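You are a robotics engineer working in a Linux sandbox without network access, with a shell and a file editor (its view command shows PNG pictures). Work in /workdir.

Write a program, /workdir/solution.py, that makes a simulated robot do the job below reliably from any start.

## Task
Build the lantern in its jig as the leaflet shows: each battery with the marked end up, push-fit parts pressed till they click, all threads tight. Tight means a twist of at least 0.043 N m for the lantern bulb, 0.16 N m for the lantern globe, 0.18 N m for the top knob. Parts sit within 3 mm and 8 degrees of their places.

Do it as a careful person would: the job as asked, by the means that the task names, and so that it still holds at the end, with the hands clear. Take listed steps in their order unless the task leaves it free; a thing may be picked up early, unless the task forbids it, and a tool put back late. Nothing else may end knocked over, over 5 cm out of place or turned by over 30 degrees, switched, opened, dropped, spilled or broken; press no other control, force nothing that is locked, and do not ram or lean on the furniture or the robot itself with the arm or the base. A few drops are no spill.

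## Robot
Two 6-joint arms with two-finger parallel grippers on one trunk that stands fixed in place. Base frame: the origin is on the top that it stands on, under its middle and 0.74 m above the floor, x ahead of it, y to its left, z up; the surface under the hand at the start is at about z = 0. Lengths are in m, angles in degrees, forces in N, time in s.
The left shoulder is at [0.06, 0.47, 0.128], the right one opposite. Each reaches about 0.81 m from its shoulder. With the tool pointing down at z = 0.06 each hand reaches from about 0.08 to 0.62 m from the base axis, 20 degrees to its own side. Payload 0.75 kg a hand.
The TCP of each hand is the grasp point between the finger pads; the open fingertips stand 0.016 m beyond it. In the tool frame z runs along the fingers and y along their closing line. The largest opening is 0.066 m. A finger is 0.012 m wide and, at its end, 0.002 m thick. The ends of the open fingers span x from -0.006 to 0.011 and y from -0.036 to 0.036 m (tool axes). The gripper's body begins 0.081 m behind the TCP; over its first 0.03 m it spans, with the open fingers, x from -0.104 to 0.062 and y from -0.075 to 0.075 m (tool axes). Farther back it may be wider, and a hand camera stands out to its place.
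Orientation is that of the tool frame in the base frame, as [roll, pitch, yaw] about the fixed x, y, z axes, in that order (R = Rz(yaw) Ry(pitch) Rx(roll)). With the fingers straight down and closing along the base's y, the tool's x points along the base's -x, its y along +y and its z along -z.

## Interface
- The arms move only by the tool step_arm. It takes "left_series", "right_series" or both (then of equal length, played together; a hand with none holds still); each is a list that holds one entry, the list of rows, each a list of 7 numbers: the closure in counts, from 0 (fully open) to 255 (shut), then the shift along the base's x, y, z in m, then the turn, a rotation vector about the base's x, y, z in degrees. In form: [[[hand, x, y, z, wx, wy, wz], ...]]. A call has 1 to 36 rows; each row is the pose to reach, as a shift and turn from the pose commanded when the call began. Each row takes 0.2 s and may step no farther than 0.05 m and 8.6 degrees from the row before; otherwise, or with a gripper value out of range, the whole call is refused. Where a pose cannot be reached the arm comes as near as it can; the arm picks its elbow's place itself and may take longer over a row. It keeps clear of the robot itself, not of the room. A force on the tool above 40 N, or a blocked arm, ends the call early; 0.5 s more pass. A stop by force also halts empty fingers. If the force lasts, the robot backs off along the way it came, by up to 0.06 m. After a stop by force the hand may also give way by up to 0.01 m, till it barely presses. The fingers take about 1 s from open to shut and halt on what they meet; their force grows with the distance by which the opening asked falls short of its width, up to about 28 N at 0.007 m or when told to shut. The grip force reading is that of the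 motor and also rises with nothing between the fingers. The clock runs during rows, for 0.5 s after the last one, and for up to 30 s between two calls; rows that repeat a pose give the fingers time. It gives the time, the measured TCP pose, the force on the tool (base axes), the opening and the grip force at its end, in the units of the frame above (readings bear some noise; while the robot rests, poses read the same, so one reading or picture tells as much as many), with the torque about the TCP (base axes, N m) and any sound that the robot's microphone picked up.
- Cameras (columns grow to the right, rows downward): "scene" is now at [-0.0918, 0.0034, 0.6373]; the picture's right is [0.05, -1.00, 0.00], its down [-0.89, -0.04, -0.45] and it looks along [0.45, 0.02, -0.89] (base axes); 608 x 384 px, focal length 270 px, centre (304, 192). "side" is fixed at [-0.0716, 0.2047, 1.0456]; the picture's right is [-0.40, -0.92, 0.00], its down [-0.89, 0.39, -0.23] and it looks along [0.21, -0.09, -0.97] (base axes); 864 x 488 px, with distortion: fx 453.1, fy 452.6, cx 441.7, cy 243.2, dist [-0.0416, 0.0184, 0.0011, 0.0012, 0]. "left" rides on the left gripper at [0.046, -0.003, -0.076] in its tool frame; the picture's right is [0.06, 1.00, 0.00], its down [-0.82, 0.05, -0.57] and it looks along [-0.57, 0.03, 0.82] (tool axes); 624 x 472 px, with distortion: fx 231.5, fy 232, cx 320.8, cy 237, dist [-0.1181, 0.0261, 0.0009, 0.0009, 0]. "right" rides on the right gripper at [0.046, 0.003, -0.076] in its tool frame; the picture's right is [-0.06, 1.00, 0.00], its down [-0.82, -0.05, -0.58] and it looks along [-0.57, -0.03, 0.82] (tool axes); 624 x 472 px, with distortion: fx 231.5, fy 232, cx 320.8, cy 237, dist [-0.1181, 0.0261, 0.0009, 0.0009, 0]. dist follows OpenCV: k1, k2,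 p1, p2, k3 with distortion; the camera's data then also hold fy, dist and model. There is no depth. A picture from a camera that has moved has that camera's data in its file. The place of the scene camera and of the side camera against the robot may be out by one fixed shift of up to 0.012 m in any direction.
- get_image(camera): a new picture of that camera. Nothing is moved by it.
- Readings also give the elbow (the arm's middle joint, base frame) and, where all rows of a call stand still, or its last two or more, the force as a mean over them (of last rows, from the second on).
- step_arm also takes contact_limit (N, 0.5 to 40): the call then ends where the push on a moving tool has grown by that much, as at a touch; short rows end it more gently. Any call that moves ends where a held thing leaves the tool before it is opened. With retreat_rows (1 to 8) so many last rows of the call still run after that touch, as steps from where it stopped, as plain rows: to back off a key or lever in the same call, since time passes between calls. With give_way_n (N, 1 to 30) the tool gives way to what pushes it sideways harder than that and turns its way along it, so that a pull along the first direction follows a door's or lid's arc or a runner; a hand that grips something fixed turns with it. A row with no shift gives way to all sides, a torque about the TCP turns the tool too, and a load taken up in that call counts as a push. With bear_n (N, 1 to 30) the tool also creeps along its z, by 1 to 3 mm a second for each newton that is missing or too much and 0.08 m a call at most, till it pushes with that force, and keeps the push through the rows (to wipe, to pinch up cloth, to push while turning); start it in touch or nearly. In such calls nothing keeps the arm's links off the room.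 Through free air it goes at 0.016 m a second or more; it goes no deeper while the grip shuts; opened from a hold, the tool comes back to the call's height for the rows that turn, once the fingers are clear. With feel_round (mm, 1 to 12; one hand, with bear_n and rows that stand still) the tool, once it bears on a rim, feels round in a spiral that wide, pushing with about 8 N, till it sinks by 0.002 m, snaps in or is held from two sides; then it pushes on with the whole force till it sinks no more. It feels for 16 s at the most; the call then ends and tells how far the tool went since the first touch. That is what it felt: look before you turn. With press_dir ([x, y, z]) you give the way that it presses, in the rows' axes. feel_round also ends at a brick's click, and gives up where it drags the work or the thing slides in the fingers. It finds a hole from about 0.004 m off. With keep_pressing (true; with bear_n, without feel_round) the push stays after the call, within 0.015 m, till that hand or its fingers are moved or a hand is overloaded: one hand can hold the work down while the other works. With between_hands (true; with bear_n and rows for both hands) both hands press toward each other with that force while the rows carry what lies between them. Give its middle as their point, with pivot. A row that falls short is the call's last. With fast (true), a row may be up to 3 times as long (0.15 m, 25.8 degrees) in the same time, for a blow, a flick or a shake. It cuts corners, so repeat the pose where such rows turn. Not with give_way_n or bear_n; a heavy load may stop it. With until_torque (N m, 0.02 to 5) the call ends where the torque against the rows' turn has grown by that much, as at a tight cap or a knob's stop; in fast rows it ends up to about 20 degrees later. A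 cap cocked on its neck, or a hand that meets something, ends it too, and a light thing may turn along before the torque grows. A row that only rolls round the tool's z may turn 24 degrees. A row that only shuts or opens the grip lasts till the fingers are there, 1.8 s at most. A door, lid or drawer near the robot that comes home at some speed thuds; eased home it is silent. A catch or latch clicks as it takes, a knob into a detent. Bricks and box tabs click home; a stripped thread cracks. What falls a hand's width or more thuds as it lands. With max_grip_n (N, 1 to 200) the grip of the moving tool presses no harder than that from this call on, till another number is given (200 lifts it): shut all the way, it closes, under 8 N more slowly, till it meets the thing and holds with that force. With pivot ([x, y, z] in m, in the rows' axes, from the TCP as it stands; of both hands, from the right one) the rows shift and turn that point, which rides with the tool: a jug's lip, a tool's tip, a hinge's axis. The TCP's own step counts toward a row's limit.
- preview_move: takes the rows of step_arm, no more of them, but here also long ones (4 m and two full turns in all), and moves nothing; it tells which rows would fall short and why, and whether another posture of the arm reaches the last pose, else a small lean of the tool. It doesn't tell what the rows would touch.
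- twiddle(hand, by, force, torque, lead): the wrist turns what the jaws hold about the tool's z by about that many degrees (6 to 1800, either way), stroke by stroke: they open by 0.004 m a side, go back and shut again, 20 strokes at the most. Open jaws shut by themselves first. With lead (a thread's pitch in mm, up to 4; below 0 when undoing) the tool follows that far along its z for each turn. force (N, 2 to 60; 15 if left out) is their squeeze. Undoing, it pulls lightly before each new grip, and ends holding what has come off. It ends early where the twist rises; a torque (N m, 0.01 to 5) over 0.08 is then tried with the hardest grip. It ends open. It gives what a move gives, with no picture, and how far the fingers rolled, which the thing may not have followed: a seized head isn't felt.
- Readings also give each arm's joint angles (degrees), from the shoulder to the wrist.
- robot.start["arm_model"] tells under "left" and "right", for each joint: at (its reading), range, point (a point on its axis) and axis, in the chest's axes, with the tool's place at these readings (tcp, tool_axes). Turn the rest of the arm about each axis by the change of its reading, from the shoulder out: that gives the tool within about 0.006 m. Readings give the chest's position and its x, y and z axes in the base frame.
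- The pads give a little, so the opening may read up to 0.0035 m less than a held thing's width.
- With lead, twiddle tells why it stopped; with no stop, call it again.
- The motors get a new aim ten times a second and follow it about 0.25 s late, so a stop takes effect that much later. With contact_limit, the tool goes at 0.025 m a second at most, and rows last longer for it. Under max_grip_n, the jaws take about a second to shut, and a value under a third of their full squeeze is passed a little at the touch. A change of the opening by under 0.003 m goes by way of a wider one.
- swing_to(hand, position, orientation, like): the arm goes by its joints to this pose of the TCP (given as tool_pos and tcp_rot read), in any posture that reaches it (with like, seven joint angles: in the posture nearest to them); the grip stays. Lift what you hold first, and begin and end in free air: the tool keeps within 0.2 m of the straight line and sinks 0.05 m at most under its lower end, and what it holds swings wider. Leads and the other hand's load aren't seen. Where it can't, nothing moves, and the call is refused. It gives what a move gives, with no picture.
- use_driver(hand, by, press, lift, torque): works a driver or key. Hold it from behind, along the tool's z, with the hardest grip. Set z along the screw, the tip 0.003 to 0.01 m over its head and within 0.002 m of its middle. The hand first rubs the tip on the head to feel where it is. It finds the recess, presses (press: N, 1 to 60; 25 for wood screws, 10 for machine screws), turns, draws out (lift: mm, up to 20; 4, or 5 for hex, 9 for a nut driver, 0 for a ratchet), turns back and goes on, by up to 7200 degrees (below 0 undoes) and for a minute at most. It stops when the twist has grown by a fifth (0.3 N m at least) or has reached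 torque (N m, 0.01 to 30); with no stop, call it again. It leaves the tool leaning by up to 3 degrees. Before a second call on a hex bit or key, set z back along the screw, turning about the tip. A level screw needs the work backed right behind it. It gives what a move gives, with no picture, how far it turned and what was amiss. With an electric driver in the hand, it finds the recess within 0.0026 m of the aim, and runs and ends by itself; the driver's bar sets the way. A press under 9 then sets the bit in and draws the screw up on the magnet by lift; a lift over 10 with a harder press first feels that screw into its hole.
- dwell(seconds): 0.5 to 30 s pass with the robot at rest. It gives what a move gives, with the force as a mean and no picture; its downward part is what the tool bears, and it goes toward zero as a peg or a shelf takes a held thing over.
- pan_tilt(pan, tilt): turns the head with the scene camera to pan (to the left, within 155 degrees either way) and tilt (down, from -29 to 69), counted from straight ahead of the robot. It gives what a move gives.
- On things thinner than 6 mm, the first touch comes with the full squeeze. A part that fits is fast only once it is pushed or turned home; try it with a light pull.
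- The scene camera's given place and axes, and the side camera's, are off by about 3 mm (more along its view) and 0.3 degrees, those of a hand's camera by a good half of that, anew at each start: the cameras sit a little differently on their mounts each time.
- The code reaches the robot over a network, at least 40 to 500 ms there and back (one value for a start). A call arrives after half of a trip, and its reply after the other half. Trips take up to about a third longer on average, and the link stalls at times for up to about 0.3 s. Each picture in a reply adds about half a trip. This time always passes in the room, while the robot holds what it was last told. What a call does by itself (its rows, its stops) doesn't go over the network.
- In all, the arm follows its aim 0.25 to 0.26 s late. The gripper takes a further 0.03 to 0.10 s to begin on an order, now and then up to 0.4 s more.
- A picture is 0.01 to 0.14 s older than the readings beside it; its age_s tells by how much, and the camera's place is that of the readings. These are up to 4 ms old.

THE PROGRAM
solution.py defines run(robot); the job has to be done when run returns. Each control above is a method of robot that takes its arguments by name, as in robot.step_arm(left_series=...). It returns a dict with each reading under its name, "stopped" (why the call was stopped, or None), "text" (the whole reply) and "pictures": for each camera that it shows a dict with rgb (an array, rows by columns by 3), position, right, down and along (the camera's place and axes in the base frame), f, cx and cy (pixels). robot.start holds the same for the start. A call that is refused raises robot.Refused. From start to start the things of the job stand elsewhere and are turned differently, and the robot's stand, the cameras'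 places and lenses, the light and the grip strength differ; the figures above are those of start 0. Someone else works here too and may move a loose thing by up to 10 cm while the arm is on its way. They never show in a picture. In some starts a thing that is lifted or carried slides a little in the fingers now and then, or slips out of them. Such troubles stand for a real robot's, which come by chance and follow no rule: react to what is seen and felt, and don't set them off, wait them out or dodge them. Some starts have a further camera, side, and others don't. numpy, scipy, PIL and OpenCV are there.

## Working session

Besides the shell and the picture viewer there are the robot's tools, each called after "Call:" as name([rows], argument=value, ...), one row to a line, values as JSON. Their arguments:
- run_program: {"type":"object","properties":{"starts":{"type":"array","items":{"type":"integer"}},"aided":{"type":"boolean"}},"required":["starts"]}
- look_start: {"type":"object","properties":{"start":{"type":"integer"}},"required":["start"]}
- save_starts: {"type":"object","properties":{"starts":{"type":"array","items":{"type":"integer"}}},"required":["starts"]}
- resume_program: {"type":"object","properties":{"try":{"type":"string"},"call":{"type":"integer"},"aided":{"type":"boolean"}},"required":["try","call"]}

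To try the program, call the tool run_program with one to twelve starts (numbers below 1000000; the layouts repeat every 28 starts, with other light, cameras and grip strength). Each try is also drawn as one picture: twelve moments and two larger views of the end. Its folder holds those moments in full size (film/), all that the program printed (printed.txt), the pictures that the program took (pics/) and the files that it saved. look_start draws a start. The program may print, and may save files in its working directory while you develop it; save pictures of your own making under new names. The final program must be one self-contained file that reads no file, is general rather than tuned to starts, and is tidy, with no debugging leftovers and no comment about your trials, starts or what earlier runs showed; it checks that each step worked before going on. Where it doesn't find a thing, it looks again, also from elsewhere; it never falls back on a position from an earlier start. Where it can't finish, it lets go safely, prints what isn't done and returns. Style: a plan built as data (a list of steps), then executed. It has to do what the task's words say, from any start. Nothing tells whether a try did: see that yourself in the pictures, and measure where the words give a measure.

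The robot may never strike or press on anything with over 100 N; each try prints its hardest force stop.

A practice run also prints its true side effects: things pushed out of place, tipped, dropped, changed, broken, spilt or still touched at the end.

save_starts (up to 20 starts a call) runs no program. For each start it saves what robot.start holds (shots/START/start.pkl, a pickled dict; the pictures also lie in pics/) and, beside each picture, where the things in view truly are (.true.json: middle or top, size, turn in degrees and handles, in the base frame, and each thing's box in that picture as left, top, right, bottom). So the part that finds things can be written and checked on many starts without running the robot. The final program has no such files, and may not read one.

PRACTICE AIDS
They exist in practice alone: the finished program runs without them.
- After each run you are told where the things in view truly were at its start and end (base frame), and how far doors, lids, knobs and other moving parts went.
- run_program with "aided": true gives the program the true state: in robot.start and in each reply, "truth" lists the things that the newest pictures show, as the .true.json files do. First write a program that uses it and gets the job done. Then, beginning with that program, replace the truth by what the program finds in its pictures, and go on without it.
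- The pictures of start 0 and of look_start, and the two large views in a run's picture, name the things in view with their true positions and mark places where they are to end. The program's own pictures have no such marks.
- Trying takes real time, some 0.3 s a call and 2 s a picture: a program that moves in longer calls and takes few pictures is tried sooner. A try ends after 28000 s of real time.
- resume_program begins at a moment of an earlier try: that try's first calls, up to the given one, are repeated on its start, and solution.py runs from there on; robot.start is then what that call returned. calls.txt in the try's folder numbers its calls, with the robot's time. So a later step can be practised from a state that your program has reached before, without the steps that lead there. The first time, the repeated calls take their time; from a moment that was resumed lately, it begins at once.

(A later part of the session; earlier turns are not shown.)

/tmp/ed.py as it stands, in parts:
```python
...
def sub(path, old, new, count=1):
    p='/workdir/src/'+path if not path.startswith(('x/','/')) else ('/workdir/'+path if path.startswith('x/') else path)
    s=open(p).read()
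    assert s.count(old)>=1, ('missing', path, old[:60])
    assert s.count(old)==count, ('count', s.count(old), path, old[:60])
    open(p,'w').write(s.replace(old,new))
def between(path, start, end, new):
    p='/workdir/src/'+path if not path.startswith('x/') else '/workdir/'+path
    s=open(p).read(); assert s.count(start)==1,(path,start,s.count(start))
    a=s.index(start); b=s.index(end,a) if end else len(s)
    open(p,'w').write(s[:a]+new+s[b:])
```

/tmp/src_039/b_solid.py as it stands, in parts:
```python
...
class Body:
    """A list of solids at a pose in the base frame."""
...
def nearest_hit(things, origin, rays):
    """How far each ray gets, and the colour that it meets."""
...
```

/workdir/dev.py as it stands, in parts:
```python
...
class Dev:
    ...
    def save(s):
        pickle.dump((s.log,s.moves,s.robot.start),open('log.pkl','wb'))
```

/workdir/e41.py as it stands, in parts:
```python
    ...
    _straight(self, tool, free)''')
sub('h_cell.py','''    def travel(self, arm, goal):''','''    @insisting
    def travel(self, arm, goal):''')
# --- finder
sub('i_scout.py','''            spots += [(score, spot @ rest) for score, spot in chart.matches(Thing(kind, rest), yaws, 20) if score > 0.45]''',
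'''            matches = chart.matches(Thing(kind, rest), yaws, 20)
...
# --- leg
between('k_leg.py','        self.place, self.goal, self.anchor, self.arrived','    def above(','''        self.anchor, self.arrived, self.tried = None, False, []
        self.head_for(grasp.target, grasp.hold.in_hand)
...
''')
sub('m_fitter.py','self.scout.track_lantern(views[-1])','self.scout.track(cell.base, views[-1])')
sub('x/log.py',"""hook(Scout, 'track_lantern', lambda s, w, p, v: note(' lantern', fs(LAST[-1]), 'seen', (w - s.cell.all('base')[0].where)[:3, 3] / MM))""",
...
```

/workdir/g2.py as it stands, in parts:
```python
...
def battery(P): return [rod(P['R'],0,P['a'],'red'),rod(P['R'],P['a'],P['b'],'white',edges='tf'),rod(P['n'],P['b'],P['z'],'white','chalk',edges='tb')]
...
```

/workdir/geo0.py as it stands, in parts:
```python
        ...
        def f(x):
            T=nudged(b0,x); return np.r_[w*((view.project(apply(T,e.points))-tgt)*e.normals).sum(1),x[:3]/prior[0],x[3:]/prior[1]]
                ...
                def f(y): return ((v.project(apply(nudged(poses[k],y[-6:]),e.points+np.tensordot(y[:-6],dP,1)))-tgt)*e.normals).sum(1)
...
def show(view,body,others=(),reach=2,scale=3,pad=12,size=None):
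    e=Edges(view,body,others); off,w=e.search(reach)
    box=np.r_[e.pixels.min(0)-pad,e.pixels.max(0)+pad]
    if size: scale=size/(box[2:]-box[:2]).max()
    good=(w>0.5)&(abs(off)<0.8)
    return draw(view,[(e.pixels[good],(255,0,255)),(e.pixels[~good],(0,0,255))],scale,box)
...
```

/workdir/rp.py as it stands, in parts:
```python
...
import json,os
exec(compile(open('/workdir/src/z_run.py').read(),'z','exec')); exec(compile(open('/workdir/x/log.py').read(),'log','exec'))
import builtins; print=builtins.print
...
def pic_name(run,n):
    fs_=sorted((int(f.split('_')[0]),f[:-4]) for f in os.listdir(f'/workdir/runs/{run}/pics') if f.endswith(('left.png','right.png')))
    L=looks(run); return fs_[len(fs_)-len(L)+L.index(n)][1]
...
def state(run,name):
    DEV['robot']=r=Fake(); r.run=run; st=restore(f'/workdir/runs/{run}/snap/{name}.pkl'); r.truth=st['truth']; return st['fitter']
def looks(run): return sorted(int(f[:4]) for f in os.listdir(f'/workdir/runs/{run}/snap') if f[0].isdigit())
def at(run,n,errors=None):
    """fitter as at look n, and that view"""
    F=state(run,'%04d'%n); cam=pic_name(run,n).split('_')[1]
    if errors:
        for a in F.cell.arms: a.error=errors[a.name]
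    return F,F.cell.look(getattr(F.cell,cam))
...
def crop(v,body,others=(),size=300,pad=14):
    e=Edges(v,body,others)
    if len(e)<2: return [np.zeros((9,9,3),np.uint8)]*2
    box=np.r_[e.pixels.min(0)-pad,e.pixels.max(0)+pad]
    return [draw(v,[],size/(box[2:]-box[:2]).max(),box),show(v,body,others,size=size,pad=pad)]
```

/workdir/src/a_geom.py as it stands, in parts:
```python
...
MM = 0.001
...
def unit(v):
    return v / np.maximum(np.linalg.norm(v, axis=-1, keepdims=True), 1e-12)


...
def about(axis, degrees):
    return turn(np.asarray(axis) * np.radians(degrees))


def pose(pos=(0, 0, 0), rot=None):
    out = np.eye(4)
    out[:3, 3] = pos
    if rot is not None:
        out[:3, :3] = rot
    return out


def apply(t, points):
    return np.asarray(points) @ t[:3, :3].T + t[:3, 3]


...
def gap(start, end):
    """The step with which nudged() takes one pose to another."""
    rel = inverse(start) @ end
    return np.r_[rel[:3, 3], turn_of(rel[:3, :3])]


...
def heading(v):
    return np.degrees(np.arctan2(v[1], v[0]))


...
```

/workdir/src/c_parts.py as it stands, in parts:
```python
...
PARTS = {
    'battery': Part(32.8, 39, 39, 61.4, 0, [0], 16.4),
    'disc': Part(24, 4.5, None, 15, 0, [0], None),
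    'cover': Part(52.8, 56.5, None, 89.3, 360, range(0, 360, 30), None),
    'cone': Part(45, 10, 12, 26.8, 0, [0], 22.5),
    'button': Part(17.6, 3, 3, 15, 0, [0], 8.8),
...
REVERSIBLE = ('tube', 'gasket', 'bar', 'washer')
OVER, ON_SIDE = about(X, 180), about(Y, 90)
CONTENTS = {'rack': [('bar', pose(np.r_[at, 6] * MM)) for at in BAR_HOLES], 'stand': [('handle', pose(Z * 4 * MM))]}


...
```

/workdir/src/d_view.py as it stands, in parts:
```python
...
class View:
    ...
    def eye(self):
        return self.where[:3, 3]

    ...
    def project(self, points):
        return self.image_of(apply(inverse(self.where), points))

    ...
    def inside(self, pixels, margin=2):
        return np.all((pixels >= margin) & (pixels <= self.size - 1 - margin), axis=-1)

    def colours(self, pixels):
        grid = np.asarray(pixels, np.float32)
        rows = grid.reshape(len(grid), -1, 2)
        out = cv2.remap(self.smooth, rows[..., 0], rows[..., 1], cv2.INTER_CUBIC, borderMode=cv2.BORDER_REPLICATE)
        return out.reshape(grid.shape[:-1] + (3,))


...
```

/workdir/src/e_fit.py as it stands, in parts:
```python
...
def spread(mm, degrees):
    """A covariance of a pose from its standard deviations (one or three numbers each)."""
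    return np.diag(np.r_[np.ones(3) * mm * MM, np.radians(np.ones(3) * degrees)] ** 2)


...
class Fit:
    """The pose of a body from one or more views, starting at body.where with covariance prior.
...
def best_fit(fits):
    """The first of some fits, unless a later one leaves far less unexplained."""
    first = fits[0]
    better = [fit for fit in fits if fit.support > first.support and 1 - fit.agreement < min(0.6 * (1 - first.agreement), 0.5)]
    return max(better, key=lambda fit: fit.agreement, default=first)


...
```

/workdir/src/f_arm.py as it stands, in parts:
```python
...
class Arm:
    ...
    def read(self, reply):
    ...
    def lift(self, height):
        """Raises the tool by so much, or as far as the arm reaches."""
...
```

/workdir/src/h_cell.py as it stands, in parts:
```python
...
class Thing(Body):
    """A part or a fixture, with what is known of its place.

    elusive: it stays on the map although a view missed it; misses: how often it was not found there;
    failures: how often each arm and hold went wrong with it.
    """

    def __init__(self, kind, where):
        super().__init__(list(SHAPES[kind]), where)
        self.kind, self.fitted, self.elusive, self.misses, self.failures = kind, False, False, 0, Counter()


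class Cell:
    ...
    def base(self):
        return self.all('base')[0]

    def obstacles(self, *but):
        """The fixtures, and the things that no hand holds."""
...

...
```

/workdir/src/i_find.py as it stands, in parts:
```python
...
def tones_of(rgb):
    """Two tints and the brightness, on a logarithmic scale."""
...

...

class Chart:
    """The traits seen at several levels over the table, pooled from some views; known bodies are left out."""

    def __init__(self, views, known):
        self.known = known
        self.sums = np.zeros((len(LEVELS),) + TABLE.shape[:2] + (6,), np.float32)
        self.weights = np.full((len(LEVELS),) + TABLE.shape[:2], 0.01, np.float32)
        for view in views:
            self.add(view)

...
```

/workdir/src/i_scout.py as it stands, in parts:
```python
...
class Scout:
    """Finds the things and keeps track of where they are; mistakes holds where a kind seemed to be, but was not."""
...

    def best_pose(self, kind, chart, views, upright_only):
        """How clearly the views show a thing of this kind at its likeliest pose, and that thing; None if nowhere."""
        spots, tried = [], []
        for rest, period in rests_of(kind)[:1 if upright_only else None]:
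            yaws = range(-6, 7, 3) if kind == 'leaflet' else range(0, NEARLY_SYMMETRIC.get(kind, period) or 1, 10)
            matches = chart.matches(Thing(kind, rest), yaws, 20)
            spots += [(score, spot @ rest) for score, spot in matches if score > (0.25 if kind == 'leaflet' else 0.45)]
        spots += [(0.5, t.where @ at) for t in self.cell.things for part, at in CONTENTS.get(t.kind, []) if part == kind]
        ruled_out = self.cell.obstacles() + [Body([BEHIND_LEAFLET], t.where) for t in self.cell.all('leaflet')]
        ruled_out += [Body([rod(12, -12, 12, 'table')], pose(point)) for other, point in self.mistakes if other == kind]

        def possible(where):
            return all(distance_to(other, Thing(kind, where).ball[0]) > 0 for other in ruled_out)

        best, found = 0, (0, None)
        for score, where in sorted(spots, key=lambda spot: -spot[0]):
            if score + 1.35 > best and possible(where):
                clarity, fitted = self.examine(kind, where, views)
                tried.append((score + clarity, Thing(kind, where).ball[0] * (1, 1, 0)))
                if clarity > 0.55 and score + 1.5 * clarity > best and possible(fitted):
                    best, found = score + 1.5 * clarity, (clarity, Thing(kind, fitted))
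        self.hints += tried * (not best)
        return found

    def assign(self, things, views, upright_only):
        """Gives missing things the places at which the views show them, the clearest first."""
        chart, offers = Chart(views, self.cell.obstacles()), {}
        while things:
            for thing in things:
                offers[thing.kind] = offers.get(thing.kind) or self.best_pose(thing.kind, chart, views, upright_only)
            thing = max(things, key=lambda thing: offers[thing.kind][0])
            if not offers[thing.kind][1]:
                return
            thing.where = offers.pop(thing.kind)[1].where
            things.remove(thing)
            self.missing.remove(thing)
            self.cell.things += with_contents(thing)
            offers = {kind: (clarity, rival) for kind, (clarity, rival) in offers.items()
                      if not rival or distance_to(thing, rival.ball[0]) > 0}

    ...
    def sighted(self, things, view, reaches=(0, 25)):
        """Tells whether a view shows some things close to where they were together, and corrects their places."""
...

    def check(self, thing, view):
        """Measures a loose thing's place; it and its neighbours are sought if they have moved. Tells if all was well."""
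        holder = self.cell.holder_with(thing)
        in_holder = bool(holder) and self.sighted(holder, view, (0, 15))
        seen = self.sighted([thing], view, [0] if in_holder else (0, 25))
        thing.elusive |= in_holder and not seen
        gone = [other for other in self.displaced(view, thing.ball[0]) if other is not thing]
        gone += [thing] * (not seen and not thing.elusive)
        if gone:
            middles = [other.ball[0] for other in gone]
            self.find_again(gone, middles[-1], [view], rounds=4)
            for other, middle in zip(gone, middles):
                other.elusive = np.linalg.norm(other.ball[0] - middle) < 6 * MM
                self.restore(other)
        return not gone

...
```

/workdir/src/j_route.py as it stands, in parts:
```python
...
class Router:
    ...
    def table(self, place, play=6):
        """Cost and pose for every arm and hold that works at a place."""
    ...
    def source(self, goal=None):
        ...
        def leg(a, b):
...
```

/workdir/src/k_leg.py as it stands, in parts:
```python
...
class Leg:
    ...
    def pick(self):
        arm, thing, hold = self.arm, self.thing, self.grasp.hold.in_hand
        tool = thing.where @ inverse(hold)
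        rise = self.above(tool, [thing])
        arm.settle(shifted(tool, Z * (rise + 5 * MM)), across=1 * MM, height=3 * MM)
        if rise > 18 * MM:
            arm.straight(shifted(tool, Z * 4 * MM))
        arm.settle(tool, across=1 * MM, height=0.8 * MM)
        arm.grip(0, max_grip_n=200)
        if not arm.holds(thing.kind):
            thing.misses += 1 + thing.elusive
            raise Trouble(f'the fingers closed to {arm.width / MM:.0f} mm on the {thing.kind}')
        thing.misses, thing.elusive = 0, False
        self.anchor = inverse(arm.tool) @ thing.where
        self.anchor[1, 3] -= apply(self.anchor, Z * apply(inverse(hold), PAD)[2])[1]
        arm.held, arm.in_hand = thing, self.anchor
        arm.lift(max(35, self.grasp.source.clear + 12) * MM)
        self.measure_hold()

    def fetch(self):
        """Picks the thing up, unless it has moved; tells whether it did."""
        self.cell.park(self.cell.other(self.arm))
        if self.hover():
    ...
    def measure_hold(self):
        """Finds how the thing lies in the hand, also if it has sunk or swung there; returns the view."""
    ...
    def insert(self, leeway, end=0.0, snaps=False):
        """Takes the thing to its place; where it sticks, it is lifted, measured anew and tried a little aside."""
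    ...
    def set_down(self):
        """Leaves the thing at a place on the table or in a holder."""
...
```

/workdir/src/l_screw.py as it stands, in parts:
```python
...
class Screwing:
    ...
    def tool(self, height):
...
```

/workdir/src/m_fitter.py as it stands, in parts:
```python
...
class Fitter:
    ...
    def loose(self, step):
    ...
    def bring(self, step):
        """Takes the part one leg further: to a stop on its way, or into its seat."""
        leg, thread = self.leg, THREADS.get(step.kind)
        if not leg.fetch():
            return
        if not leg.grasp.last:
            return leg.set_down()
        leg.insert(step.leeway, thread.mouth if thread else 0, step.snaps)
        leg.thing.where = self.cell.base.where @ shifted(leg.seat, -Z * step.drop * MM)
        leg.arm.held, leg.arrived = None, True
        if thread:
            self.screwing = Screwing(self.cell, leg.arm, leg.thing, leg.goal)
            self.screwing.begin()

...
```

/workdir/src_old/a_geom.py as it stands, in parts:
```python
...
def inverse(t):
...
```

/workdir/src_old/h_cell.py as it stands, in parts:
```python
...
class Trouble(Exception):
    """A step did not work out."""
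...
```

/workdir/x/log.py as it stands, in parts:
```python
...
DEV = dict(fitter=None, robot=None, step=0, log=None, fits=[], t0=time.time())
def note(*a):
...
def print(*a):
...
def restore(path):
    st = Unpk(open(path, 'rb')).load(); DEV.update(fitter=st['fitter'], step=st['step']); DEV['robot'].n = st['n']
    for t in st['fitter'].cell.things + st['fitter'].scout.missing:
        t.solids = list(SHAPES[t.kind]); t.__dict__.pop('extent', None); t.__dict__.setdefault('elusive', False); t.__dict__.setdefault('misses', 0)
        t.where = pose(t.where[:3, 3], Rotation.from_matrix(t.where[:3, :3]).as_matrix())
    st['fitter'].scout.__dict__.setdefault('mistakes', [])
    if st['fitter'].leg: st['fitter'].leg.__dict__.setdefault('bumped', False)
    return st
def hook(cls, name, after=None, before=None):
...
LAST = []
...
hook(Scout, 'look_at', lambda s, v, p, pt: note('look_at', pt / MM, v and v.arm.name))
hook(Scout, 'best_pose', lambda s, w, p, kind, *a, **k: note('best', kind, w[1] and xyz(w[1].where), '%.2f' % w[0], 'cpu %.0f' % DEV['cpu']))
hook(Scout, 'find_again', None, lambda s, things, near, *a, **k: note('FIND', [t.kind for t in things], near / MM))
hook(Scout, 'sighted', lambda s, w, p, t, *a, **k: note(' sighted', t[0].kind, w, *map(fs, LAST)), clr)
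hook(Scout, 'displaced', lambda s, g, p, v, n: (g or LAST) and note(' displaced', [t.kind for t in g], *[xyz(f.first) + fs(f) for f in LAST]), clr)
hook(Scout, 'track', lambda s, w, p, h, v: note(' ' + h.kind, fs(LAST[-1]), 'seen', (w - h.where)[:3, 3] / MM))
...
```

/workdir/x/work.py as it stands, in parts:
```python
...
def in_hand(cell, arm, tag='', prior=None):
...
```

View /workdir/v/a.png

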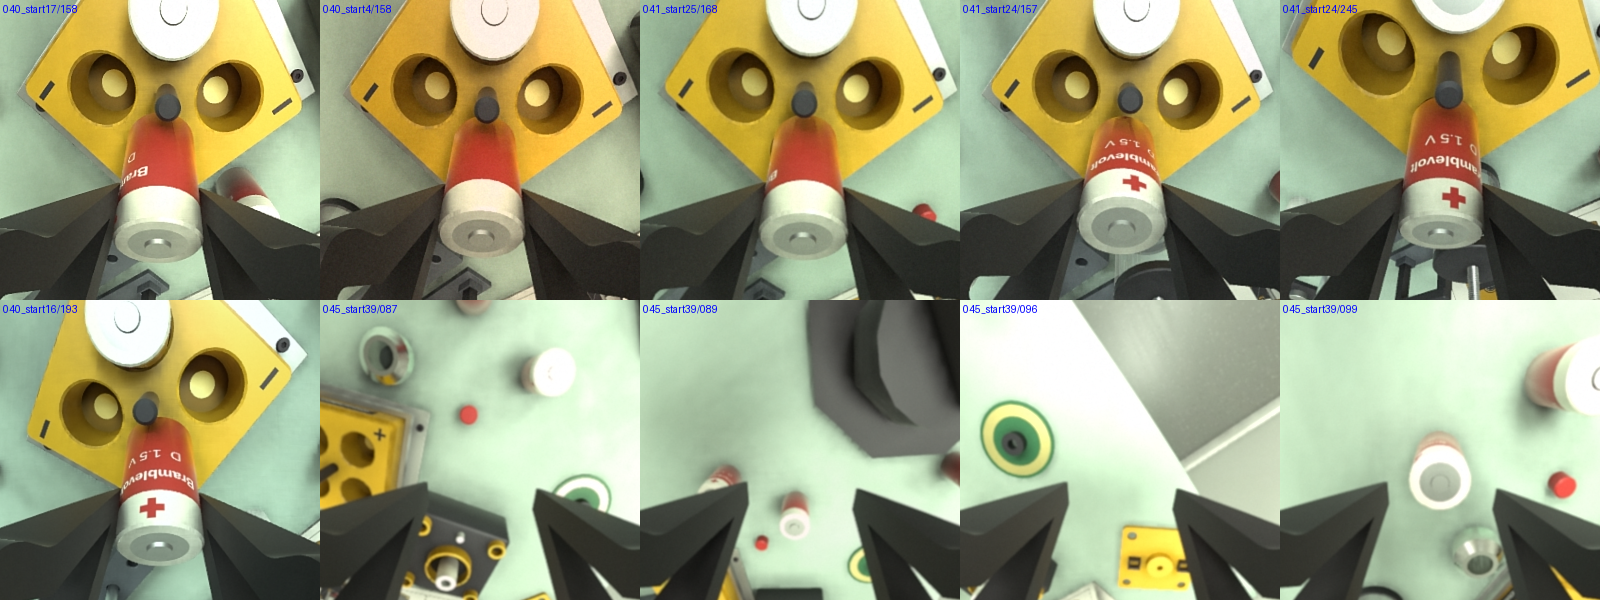

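```bash
cd /workdir && cat > e49.py <<'E'
from ed import *
sub('i_find.py', '''class Chart:
''', '''def band_as_expected(battery, view, others):
    """Whether a view shows a battery's white band at the end where its pose has it; None if it cannot tell.

    The nearer end is compared with the red beside it, for the red fades where the side mirrors the table.
    """
    eye, (width, *_, length, _, _, _) = apply(inverse(battery.where), view.eye), PARTS['battery']
    plus_is_nearer = bool(eye[2] > length / 2 * MM)
    normals = np.array([about(Z, heading(eye) + aside) @ X for aside in np.linspace(-45, 45, 13)])

    def redness(from_end):
        heights = length - from_end if plus_is_nearer else from_end
        local = (width / 2 * normals + Z * heights[:, None, None]) * MM
        facing, points = (unit(eye - local) * normals).sum(axis=-1).ravel(), apply(battery.where, local.reshape(-1, 3))
        distance, pixels = np.linalg.norm(points - view.eye, axis=1), view.project(points)
        free = nearest_hit(view.hands + others, view.eye, unit(points - view.eye))[0] > distance - 1 * MM
        shown = free & view.inside(pixels) & (facing > 0.2) & (distance < 0.2)
        return np.median(tones_of(view.colours(pixels[shown]).clip(0))[:, 0]) if shown.sum() >= 20 else np.nan

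    end, beside = redness(np.arange(4.0, 13)), redness(np.arange(19.0, 28))
    if end < min(0.4 * beside, beside - 0.1):
        return plus_is_nearer
    return not plus_is_nearer if end > 0.75 * beside > 0.15 else None


class Chart:
''')
sub('i_find.py', "    eye, (width, *_, length, _, _, _) = apply(inverse(battery.where), view.eye), PARTS['battery']\n",
    "    eye, width, length = apply(inverse(battery.where), view.eye), PARTS['battery'].width, PARTS['battery'].top\n")
sub('c_parts.py', "OVER, ON_SIDE = about(X, 180), about(Y, 90)\n", "OVER, ON_SIDE = about(X, 180), about(Y, 90)\nEND_FOR_END = pose(Z * PARTS['battery'].top * MM, OVER)\n")
sub('h_cell.py', '''    failures: how often each arm and hold went wrong with it.
''', '''    failures: how often each arm and hold went wrong with it; poles_known: a close view has told a battery's ends apart.
''')
sub('h_cell.py', '''        self.kind, self.fitted, self.elusive, self.misses, self.failures = kind, False, False, 0, Counter()
''', '''        self.kind, self.fitted, self.elusive, self.misses, self.failures = kind, False, False, 0, Counter()
        self.poles_known = False
''')
sub('i_scout.py', '''    def best_pose(self, kind, chart, views, upright_only):
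        """How clearly the views show a thing of this kind at its likeliest pose, and that thing; None if nowhere."""
        spots, tried = [], []
''', '''    def best_pose(self, thing, chart, views, upright_only):
        """How clearly the views show a thing at its likeliest pose, and a copy of it there; None if nowhere.

        In doubt, it is taken to rest on the same side as before.
        """
        kind, spots, tried = thing.kind, [], []
''')
sub('i_scout.py', '''            spots += [(score, spot @ rest) for score, spot in matches if score > (0.25 if kind == 'leaflet' else 0.45)]
''', '''            doubt = 0.2 * (abs(rest[2, 2] - thing.where[2, 2]) > 0.6)
            spots += [(score - doubt, spot @ rest) for score, spot in matches if score > (0.25 if kind == 'leaflet' else 0.45)]
''')
sub('i_scout.py', "self.best_pose(thing.kind, chart, views, upright_only)", "self.best_pose(thing, chart, views, upright_only)")
sub('i_scout.py', "            thing.where = offers.pop(thing.kind)[1].where\n", "            thing.where, thing.poles_known = offers.pop(thing.kind)[1].where, False\n")
sub('i_scout.py', '''    def check(self, thing, view):
''', '''    def read_poles(self, thing, where, view):
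        """Checks which end is which, if the thing is a battery seen at this pose; tells whether they had to be swapped."""
        verdict = band_as_expected(Thing(thing.kind, where), view, self.cell.obstacles(thing)) if thing.kind == 'battery' else None
        thing.poles_known |= verdict is not None
        if verdict is False:
            thing.where = thing.where @ END_FOR_END
        return verdict is False

    def check(self, thing, view):
''')
sub('i_scout.py', "        verdict = band_as_expected(Thing(thing.kind, where), view, self.cell.obstacles(thing)) if thing.kind == 'battery' else None\n",
    "        verdict = band_as_expected(where, view, self.cell.obstacles(thing)) if thing.kind == 'battery' else None\n")
sub('i_find.py', "def band_as_expected(battery, view, others):", "def band_as_expected(where, view, others):")
sub('i_find.py', "battery.where", "where", 2)
sub('i_find.py', "at the end where its pose has it", "at the end where this pose has it")
sub('i_scout.py', '''        thing.elusive |= in_holder and not seen
''', '''        thing.elusive |= in_holder and not seen
        if seen:
            self.read_poles(thing, thing.where, view)
''')
sub('k_leg.py', '''        arm.lift(max(35, self.grasp.source.clear + 12) * MM)
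        self.measure_hold()
''', '''        arm.lift(max(35, self.grasp.source.clear + 12) * MM)
        view = self.measure_hold()
        if self.scout.read_poles(thing, arm.tool @ arm.in_hand, view):
            self.anchor = arm.in_hand = arm.in_hand @ END_FOR_END
            raise Trouble('the battery is the other way round')
''')
sub('m_fitter.py', '''            return leg.set_down()
        leg.insert(''', '''            return leg.set_down()
        if step.kind == 'battery' and not leg.thing.poles_known:
            raise Trouble("the battery's ends cannot be told apart in this hold")
        leg.insert(''')
sub('x/log.py', "lambda s, w, p, kind, *a, **k: note('best', kind,", "lambda s, w, p, t, *a, **k: note('best', t.kind,")
sub('x/log.py', "t.__dict__.setdefault('misses', 0)", "t.__dict__.setdefault('misses', 0); t.__dict__.setdefault('poles_known', False)")
sub('x/log.py', "hook(Scout, 'displaced',", "hook(Scout, 'read_poles', lambda s, w, p, t, *a: t.kind == 'battery' and note(' poles', 'SWAPPED' if w else 'known' if t.poles_known else '?'))\nhook(Scout, 'displaced',")
E
python3 e49.py && head -12 geo0.py && cat > t47.py <<'E'
from rp import *
import sys, io, contextlib
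from collections import Counter
C=Counter()
for run in sorted(glob.glob('runs/04[57]_*'))[int(sys.argv[1])::2]:
    run = run[5:]
    state(run, 'step00'); lo = DEV['robot'].n; state(run, 'step04'); hi = DEV['robot'].n
    was=False
    for n in [n for n in looks(run) if lo < n <= hi]:
      for flip in (0,1):
        DEV['log'] = io.StringIO()
        F, v = at(run, n); leg = F.leg
        if not leg or leg.thing.kind != 'battery' or leg.thing not in F.cell.things or leg.arrived: continue
        t=leg.thing
        try:
            if leg.arm.held:
                if np.linalg.norm((leg.arm.tool@leg.arm.in_hand-t.where)[:2,3])>.02: continue
                if flip: leg.anchor=leg.arm.in_hand=leg.anchor@END_FOR_END
                v = leg.measure_hold(); where, mode = leg.arm.tool @ leg.arm.in_hand, 'held'+('-last' if leg.grasp.last else '')
            else:
                if flip: t.where=t.where@END_FOR_END
                mode='loose'
                if not F.scout.sighted([t], v): C[mode,flip,'unseen']+=1; continue
                where=t.where
        except Trouble: C['held',flip,'trouble']+=1; continue
        r=band_as_expected(where,v,F.cell.obstacles(t)); C[mode,flip,str(r)]+=1
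        if r is bool(flip) or (r is None and mode=='held-last'): print(run,n,pic_name(run,n),mode,flip,r,leg.grasp.hold.lean)
print(sorted(C.items()))
E
export OMP_NUM_THREADS=1 OPENBLAS_NUM_THREADS=1; (timeout 500 python3 t47.py 0 > /tmp/o0 2>&1 &  timeout 500 python3 t47.py 1 > /tmp/o1 2>&1; wait); tail -25 /tmp/o0; tail -25 /tmp/o1
```

```text
import sys,pickle,copy,time
import glob
for f in sorted(glob.glob('/workdir/src/[a-y]_*.py')): exec(compile(open(f).read(),f,'exec'))
np.set_printoptions(precision=2,suppress=True,linewidth=200)
def tool_pose(r,h): return pose(r[h+'_tool_pos'],Rotation.from_euler('xyz',r[h+'_tcp_rot'],degrees=True).as_matrix())
def fingers(w):
    out=[]
    for s in (-1,1):
        h=w*500
        out.append(Hull([(x,s*(h+y),z) for x,y,z in [(-6.5,-.3,16.5),(11.5,-.3,16.5),(-6.5,3,16.5),(11.5,3,16.5),(-22,-.3,-45),(17,-.3,-45),(-22,26,-45),(17,26,-45)]],'finger'))
    return out
def draw(view,items,scale=3,box=None,flip=True):
045_start31 129 153_left loose 1 True 60
045_start39 159 189_left held-last 0 None -38
045_start39 159 189_left held-last 1 None -38
045_start52 194 228_right held 1 True 52
047_start45 126 151_right held 1 True 52
[(('held', 0, 'None'), 4), (('held', 0, 'True'), 18), (('held', 1, 'False'), 16), (('held', 1, 'None'), 4), (('held', 1, 'True'), 2), (('held-last', 0, 'None'), 1), (('held-last', 0, 'True'), 35), (('held-last', 1, 'False'), 35), (('held-last', 1, 'None'), 1), (('loose', 0, 'None'), 22), (('loose', 0, 'True'), 64), (('loose', 0, 'unseen'), 5), (('loose', 1, 'False'), 38), (('loose', 1, 'None'), 28), (('loose', 1, 'True'), 1), (('loose', 1, 'unseen'), 24)]
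045_start34 202 235_left held-last 0 None -45
045_start34 202 235_left held-last 1 None -45
045_start41 134 162_left loose 1 True 52
047_start69 203 233_left held-last 0 None -38
047_start69 203 233_left held-last 1 None -38
[(('held', 0, 'None'), 8), (('held', 0, 'True'), 15), (('held', 1, 'False'), 15), (('held', 1, 'None'), 8), (('held-last', 0, 'None'), 2), (('held-last', 0, 'True'), 35), (('held-last', 1, 'False'), 35), (('held-last', 1, 'None'), 2), (('loose', 0, 'None'), 23), (('loose', 0, 'True'), 64), (('loose', 0, 'unseen'), 5), (('loose', 1, 'False'), 48), (('loose', 1, 'None'), 26), (('loose', 1, 'True'), 1), (('loose', 1, 'unseen'), 17)]
```

```bash
cd /workdir && cat > t48.py <<'E'
from rp import *
import io
ims=[]
for run,n in (('045_start31',129),('045_start52',194),('047_start45',126),('045_start41',134)):
    DEV['log']=io.StringIO(); F,v=at(run,n); leg=F.leg; t=leg.thing
    if leg.arm.held:
        w0=leg.arm.tool@leg.anchor@END_FOR_END; leg.anchor=leg.arm.in_hand=leg.anchor@END_FOR_END; v=leg.measure_hold(); w=leg.arm.tool@leg.arm.in_hand
    else:
        w0=t.where=t.where@END_FOR_END; F.scout.sighted([t],v); w=t.where
    print(run,gap(w0,w)[:3]/MM,np.degrees(gap(w0,w)[3:]),[round(f.agreement,2) for f in LAST[-6:]],band_as_expected(w0,v,F.cell.obstacles(t)),apply(inverse(w),v.eye)/MM)
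    ims.append(show(v,Body(t.solids,w),F.cell.obstacles(t),size=380,pad=25))
S=np.zeros((400,1600,3),np.uint8)
for i,im in enumerate(ims): im=np.asarray(im)[:400,:400]; S[:im.shape[0],400*i:400*i+im.shape[1]]=im
cv2.imwrite('v/a.png',S[...,::-1])
E
python3 t48.py
```

```text
045_start31 [ 0.7  6.6 15.3] [-0.3  0.3  0. ] [0.42, 0.66] False [-138.8   -3.7   -5.6]
045_start52 [ 0.9  1.  13.7] [-0.3  1.  -0.2] [0.37, 0.37, 0.37, 0.68] False [-94.9  -3.  -20.8]
047_start45 [ 1.5  0.8 15.1] [0.  0.6 0. ] [0.37, 0.61, 0.34, 0.65] False [-94.6  -3.6 -21.8]
045_start41 [ 0.6  0.6 14.3] [-0.5  0.3 -0. ] [0.49, 0.61] False [-144.5   13.9  -17. ]
```

View /workdir/v/a.png

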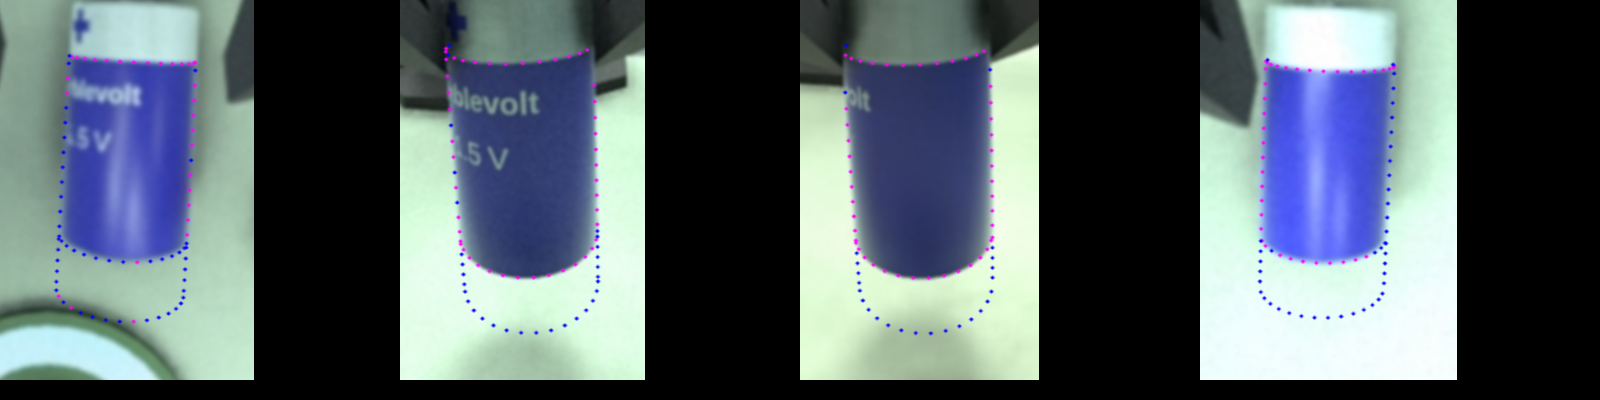

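```bash
cd /workdir && cat > e50.py <<'E'
from ed import *
between('i_scout.py', '    def read_poles(', '    def check(self', '''    def read_poles(self, thing, where, view):
        """A battery's pose with its ends the way round that a close view shows them; other things keep their pose."""
        if thing.kind != 'battery':
            return where
        others = self.cell.obstacles(thing)
        fits = [Fit(Body(thing.solids, at), [view], spread(1, 0.5), others) for at in (where, where @ RED_FOR_RED)]
        if best_fit(fits) is fits[1]:
            where, thing.poles_known = where @ RED_FOR_RED, False
        verdict = band_as_expected(where, view, others)
        thing.poles_known |= verdict is not None
        return where @ END_FOR_END if verdict is False else where

''')
sub('i_scout.py', "            self.read_poles(thing, thing.where, view)\n", "            thing.where = self.read_poles(thing, thing.where, view)\n")
sub('c_parts.py', "END_FOR_END = pose(Z * PARTS['battery'].top * MM, OVER)\n", "# A battery turned over so that it fills the same space, or so that its red part does.\nEND_FOR_END, RED_FOR_RED = pose(Z * 61.4 * MM, OVER), pose(Z * 45.9 * MM, OVER)\n")
sub('k_leg.py', '''        if self.scout.read_poles(thing, arm.tool @ arm.in_hand, view):
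            self.anchor = arm.in_hand = arm.in_hand @ END_FOR_END
''', '''        seen = inverse(arm.tool) @ self.scout.read_poles(thing, arm.tool @ arm.in_hand, view)
        if seen[:3, 2] @ arm.in_hand[:3, 2] < 0:
            self.anchor, arm.in_hand, thing.where = seen, seen, thing.where @ END_FOR_END
''')
sub('x/log.py', "lambda s, w, p, t, *a: t.kind == 'battery' and note(' poles', 'SWAPPED' if w else 'known' if t.poles_known else '?')", "lambda s, w, p, t, w0, v: t.kind == 'battery' and note(' poles', 'SWAPPED' * (w is not w0), 'known' if t.poles_known else '?', *['a%.2f' % f.agreement for f in LAST[-2:]])")
E
python3 e50.py && python3 - <<'E'
s=open('/workdir/t47.py').read()
a=s.index("        r=band_as"); b=s.index("print(sorted")
s=s[:a]+'''        t.poles_known=False; w=F.scout.read_poles(t,where,v); right=bool((w[:3,2]@where[:3,2]<0)==flip)
        C[mode,flip,'right' if right else 'WRONG','known' if t.poles_known else '?']+=1
        if not right and (t.poles_known or not flip): print(run,n,pic_name(run,n),mode,flip,leg.grasp.hold.lean)
'''+s[b:]
s=s.replace("'runs/04[57]_*'","'runs/04[57]_*'")
open('/workdir/t47.py','w').write(s)
E
export OMP_NUM_THREADS=1 OPENBLAS_NUM_THREADS=1; (timeout 500 python3 t47.py 0 > /tmp/o0 2>&1 &  timeout 500 python3 t47.py 1 > /tmp/o1 2>&1; wait); tail -25 /tmp/o0; tail -25 /tmp/o1; python3 - <<'E'
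from PIL import Image, ImageDraw
S=Image.new('RGB',(1600,340))
for i,f in enumerate(['1132/pics/242_right','1132/pics/256_right','1142/pics/249_right','1142/pics/264_right']):
    im=Image.open('/workdir/runs/048_start'+f+'.png').convert('RGB').crop((140,0,500,306)).resize((400,340)); ImageDraw.Draw(im).text((3,3),f,fill='blue'); S.paste(im,(400*i,0))
S.save('/workdir/v/a.png')
E
```

```text
[(('held', 0, 'right', '?'), 4), (('held', 0, 'right', 'known'), 18), (('held', 1, 'WRONG', '?'), 4), (('held', 1, 'right', 'known'), 18), (('held-last', 0, 'right', '?'), 1), (('held-last', 0, 'right', 'known'), 35), (('held-last', 1, 'WRONG', '?'), 1), (('held-last', 1, 'right', 'known'), 35), (('loose', 0, 'right', '?'), 22), (('loose', 0, 'right', 'known'), 64), (('loose', 0, 'unseen'), 5), (('loose', 1, 'WRONG', '?'), 28), (('loose', 1, 'right', 'known'), 39), (('loose', 1, 'unseen'), 24)]
045_start38 188 222_left held 0 -45
[(('held', 0, 'WRONG', '?'), 1), (('held', 0, 'right', '?'), 7), (('held', 0, 'right', 'known'), 15), (('held', 1, 'WRONG', '?'), 8), (('held', 1, 'right', 'known'), 15), (('held-last', 0, 'right', '?'), 2), (('held-last', 0, 'right', 'known'), 35), (('held-last', 1, 'WRONG', '?'), 1), (('held-last', 1, 'right', '?'), 1), (('held-last', 1, 'right', 'known'), 35), (('loose', 0, 'right', '?'), 23), (('loose', 0, 'right', 'known'), 64), (('loose', 0, 'unseen'), 5), (('loose', 1, 'WRONG', '?'), 26), (('loose', 1, 'right', 'known'), 49), (('loose', 1, 'unseen'), 17)]
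```

View /workdir/v/a.png

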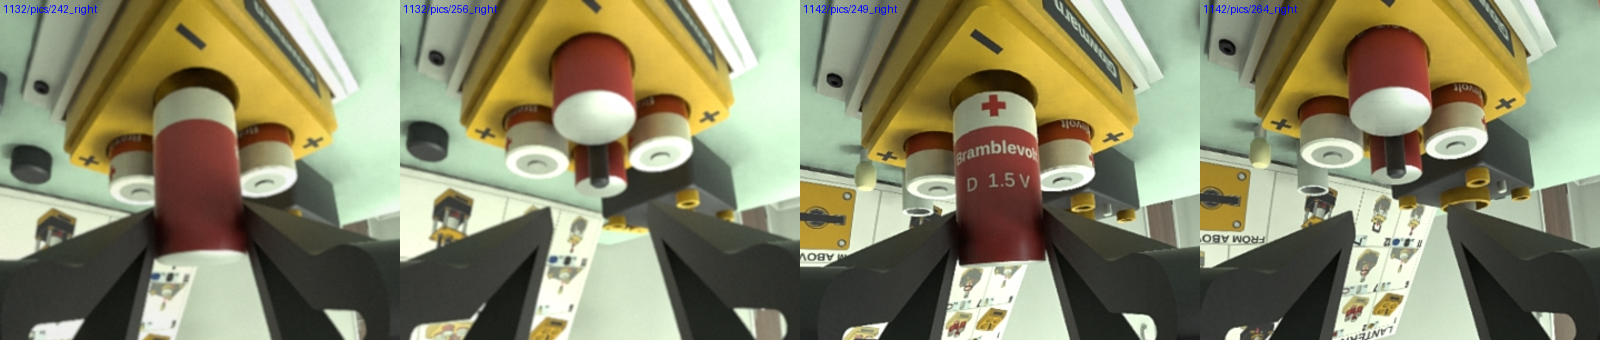

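```bash
cd /workdir && cat > e51.py <<'E'
from ed import *
between('i_scout.py', '        if best_fit(fits) is fits[1]:', '    def check(self', '''        likelier = where if best_fit(fits) is fits[0] else where @ RED_FOR_RED
        verdict = band_as_expected(likelier, view, others)
        if verdict is None:
            return where
        thing.poles_known = True
        return likelier if verdict else likelier @ END_FOR_END

''')
E
python3 e51.py; export OMP_NUM_THREADS=1 OPENBLAS_NUM_THREADS=1; (timeout 500 python3 t47.py 0 > /tmp/o0 2>&1 &  timeout 500 python3 t47.py 1 > /tmp/o1 2>&1; wait); tail -5 /tmp/o0; tail -5 /tmp/o1
cat > /tmp/flip.py <<'E'
def _flip(s, st):
    if DEV['step'] == 2:
        for t in s.loose(st):
            if t.where[2, 2] > .9: t.where, t.poles_known = t.where @ END_FOR_END, False; note('TEST belief reversed'); break
hook(Fitter, 'carry_out', None, _flip)
_rp = Scout.read_poles
def _rp2(s, t, w, v):
    if DEV['step'] == 2 and not any(a.held for a in s.cell.arms) and int(s.cell.left.link.shoulder[0] * 1e4 + s.cell.base.first_x) % 2: return w
    return _rp(s, t, w, v)
Scout.read_poles = _rp2
hook(Scout, 'begin', lambda s, o, p, k: setattr(s.cell.base, 'first_x', s.cell.base.where[0, 3] * 1e3))
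E
echo > /tmp/opt.py; python3 build.py src/z_run.py /tmp/opt.py x/log.py /tmp/flip.py; tail -12 x/log.py; python3 mock.py 047_start44 0 4 2>&1 | tail -12 | cut -c1-160
```

```text
[(('held', 0, 'right', '?'), 4), (('held', 0, 'right', 'known'), 18), (('held', 1, 'WRONG', '?'), 4), (('held', 1, 'right', 'known'), 18), (('held-last', 0, 'right', '?'), 1), (('held-last', 0, 'right', 'known'), 35), (('held-last', 1, 'WRONG', '?'), 1), (('held-last', 1, 'right', 'known'), 35), (('loose', 0, 'right', '?'), 22), (('loose', 0, 'right', 'known'), 64), (('loose', 0, 'unseen'), 5), (('loose', 1, 'WRONG', '?'), 28), (('loose', 1, 'right', 'known'), 39), (('loose', 1, 'unseen'), 24)]
[(('held', 0, 'right', '?'), 8), (('held', 0, 'right', 'known'), 15), (('held', 1, 'WRONG', '?'), 8), (('held', 1, 'right', 'known'), 15), (('held-last', 0, 'right', '?'), 2), (('held-last', 0, 'right', 'known'), 35), (('held-last', 1, 'WRONG', '?'), 2), (('held-last', 1, 'right', 'known'), 35), (('loose', 0, 'right', '?'), 23), (('loose', 0, 'right', 'known'), 64), (('loose', 0, 'unseen'), 5), (('loose', 1, 'WRONG', '?'), 26), (('loose', 1, 'right', 'known'), 49), (('loose', 1, 'unseen'), 17)]
built 2627 lines
        else:
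            DEV['fitter'] = fitter = Fitter(Scout(Cell(robot)))
            fitter.scout.begin(ON_THE_TABLE); note('missing', [t.kind for t in fitter.scout.missing])
        for step in PLAN[DEV['step']:UNTIL]:
            if step.bulky: fitter.make_room(PLAN[DEV['step']:])
            fitter.carry_out(step)
    except (Trouble, Failure) as trouble:
        print('Stopped:', trouble)
    except Exception:
        note(traceback.format_exc()); builtins.print(traceback.format_exc()[-300:]); return
    snapshot('end'); fitter.stand_clear()
    print('steps done', DEV['step'], 'clock %.0f real %.0f cpu %.0f' % (robot.clock, time.time() - DEV['t0'], time.process_time()))
 305  hold [-0. -0. -0.] [-0. -0. -0.]  a0.90/82 w 31.8
 306  aligned [ 0. -0.  3.] F [0 0 0]
 308  lower True [ 0.   0.1 -2. ] lags -0.0:0N -0.0:0N {'snap'}
 311  poles  ? a0.90 a0.90
Traceback (most recent call last):
  File "/workdir/mock.py", line 30, in <module>
    F.carry_out(PLAN[i])
    ~~~~~~~~~~~^^^^^^^^^
  File "log", line 54, in g
  File "/workdir/src/m_fitter.py", line 72, in carry_out
    raise Trouble(f"the {step.kind} {'could not be fitted' if self.loose(step) else 'is nowhere to be seen'}")
geo0.Trouble: the battery could not be fitted
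```

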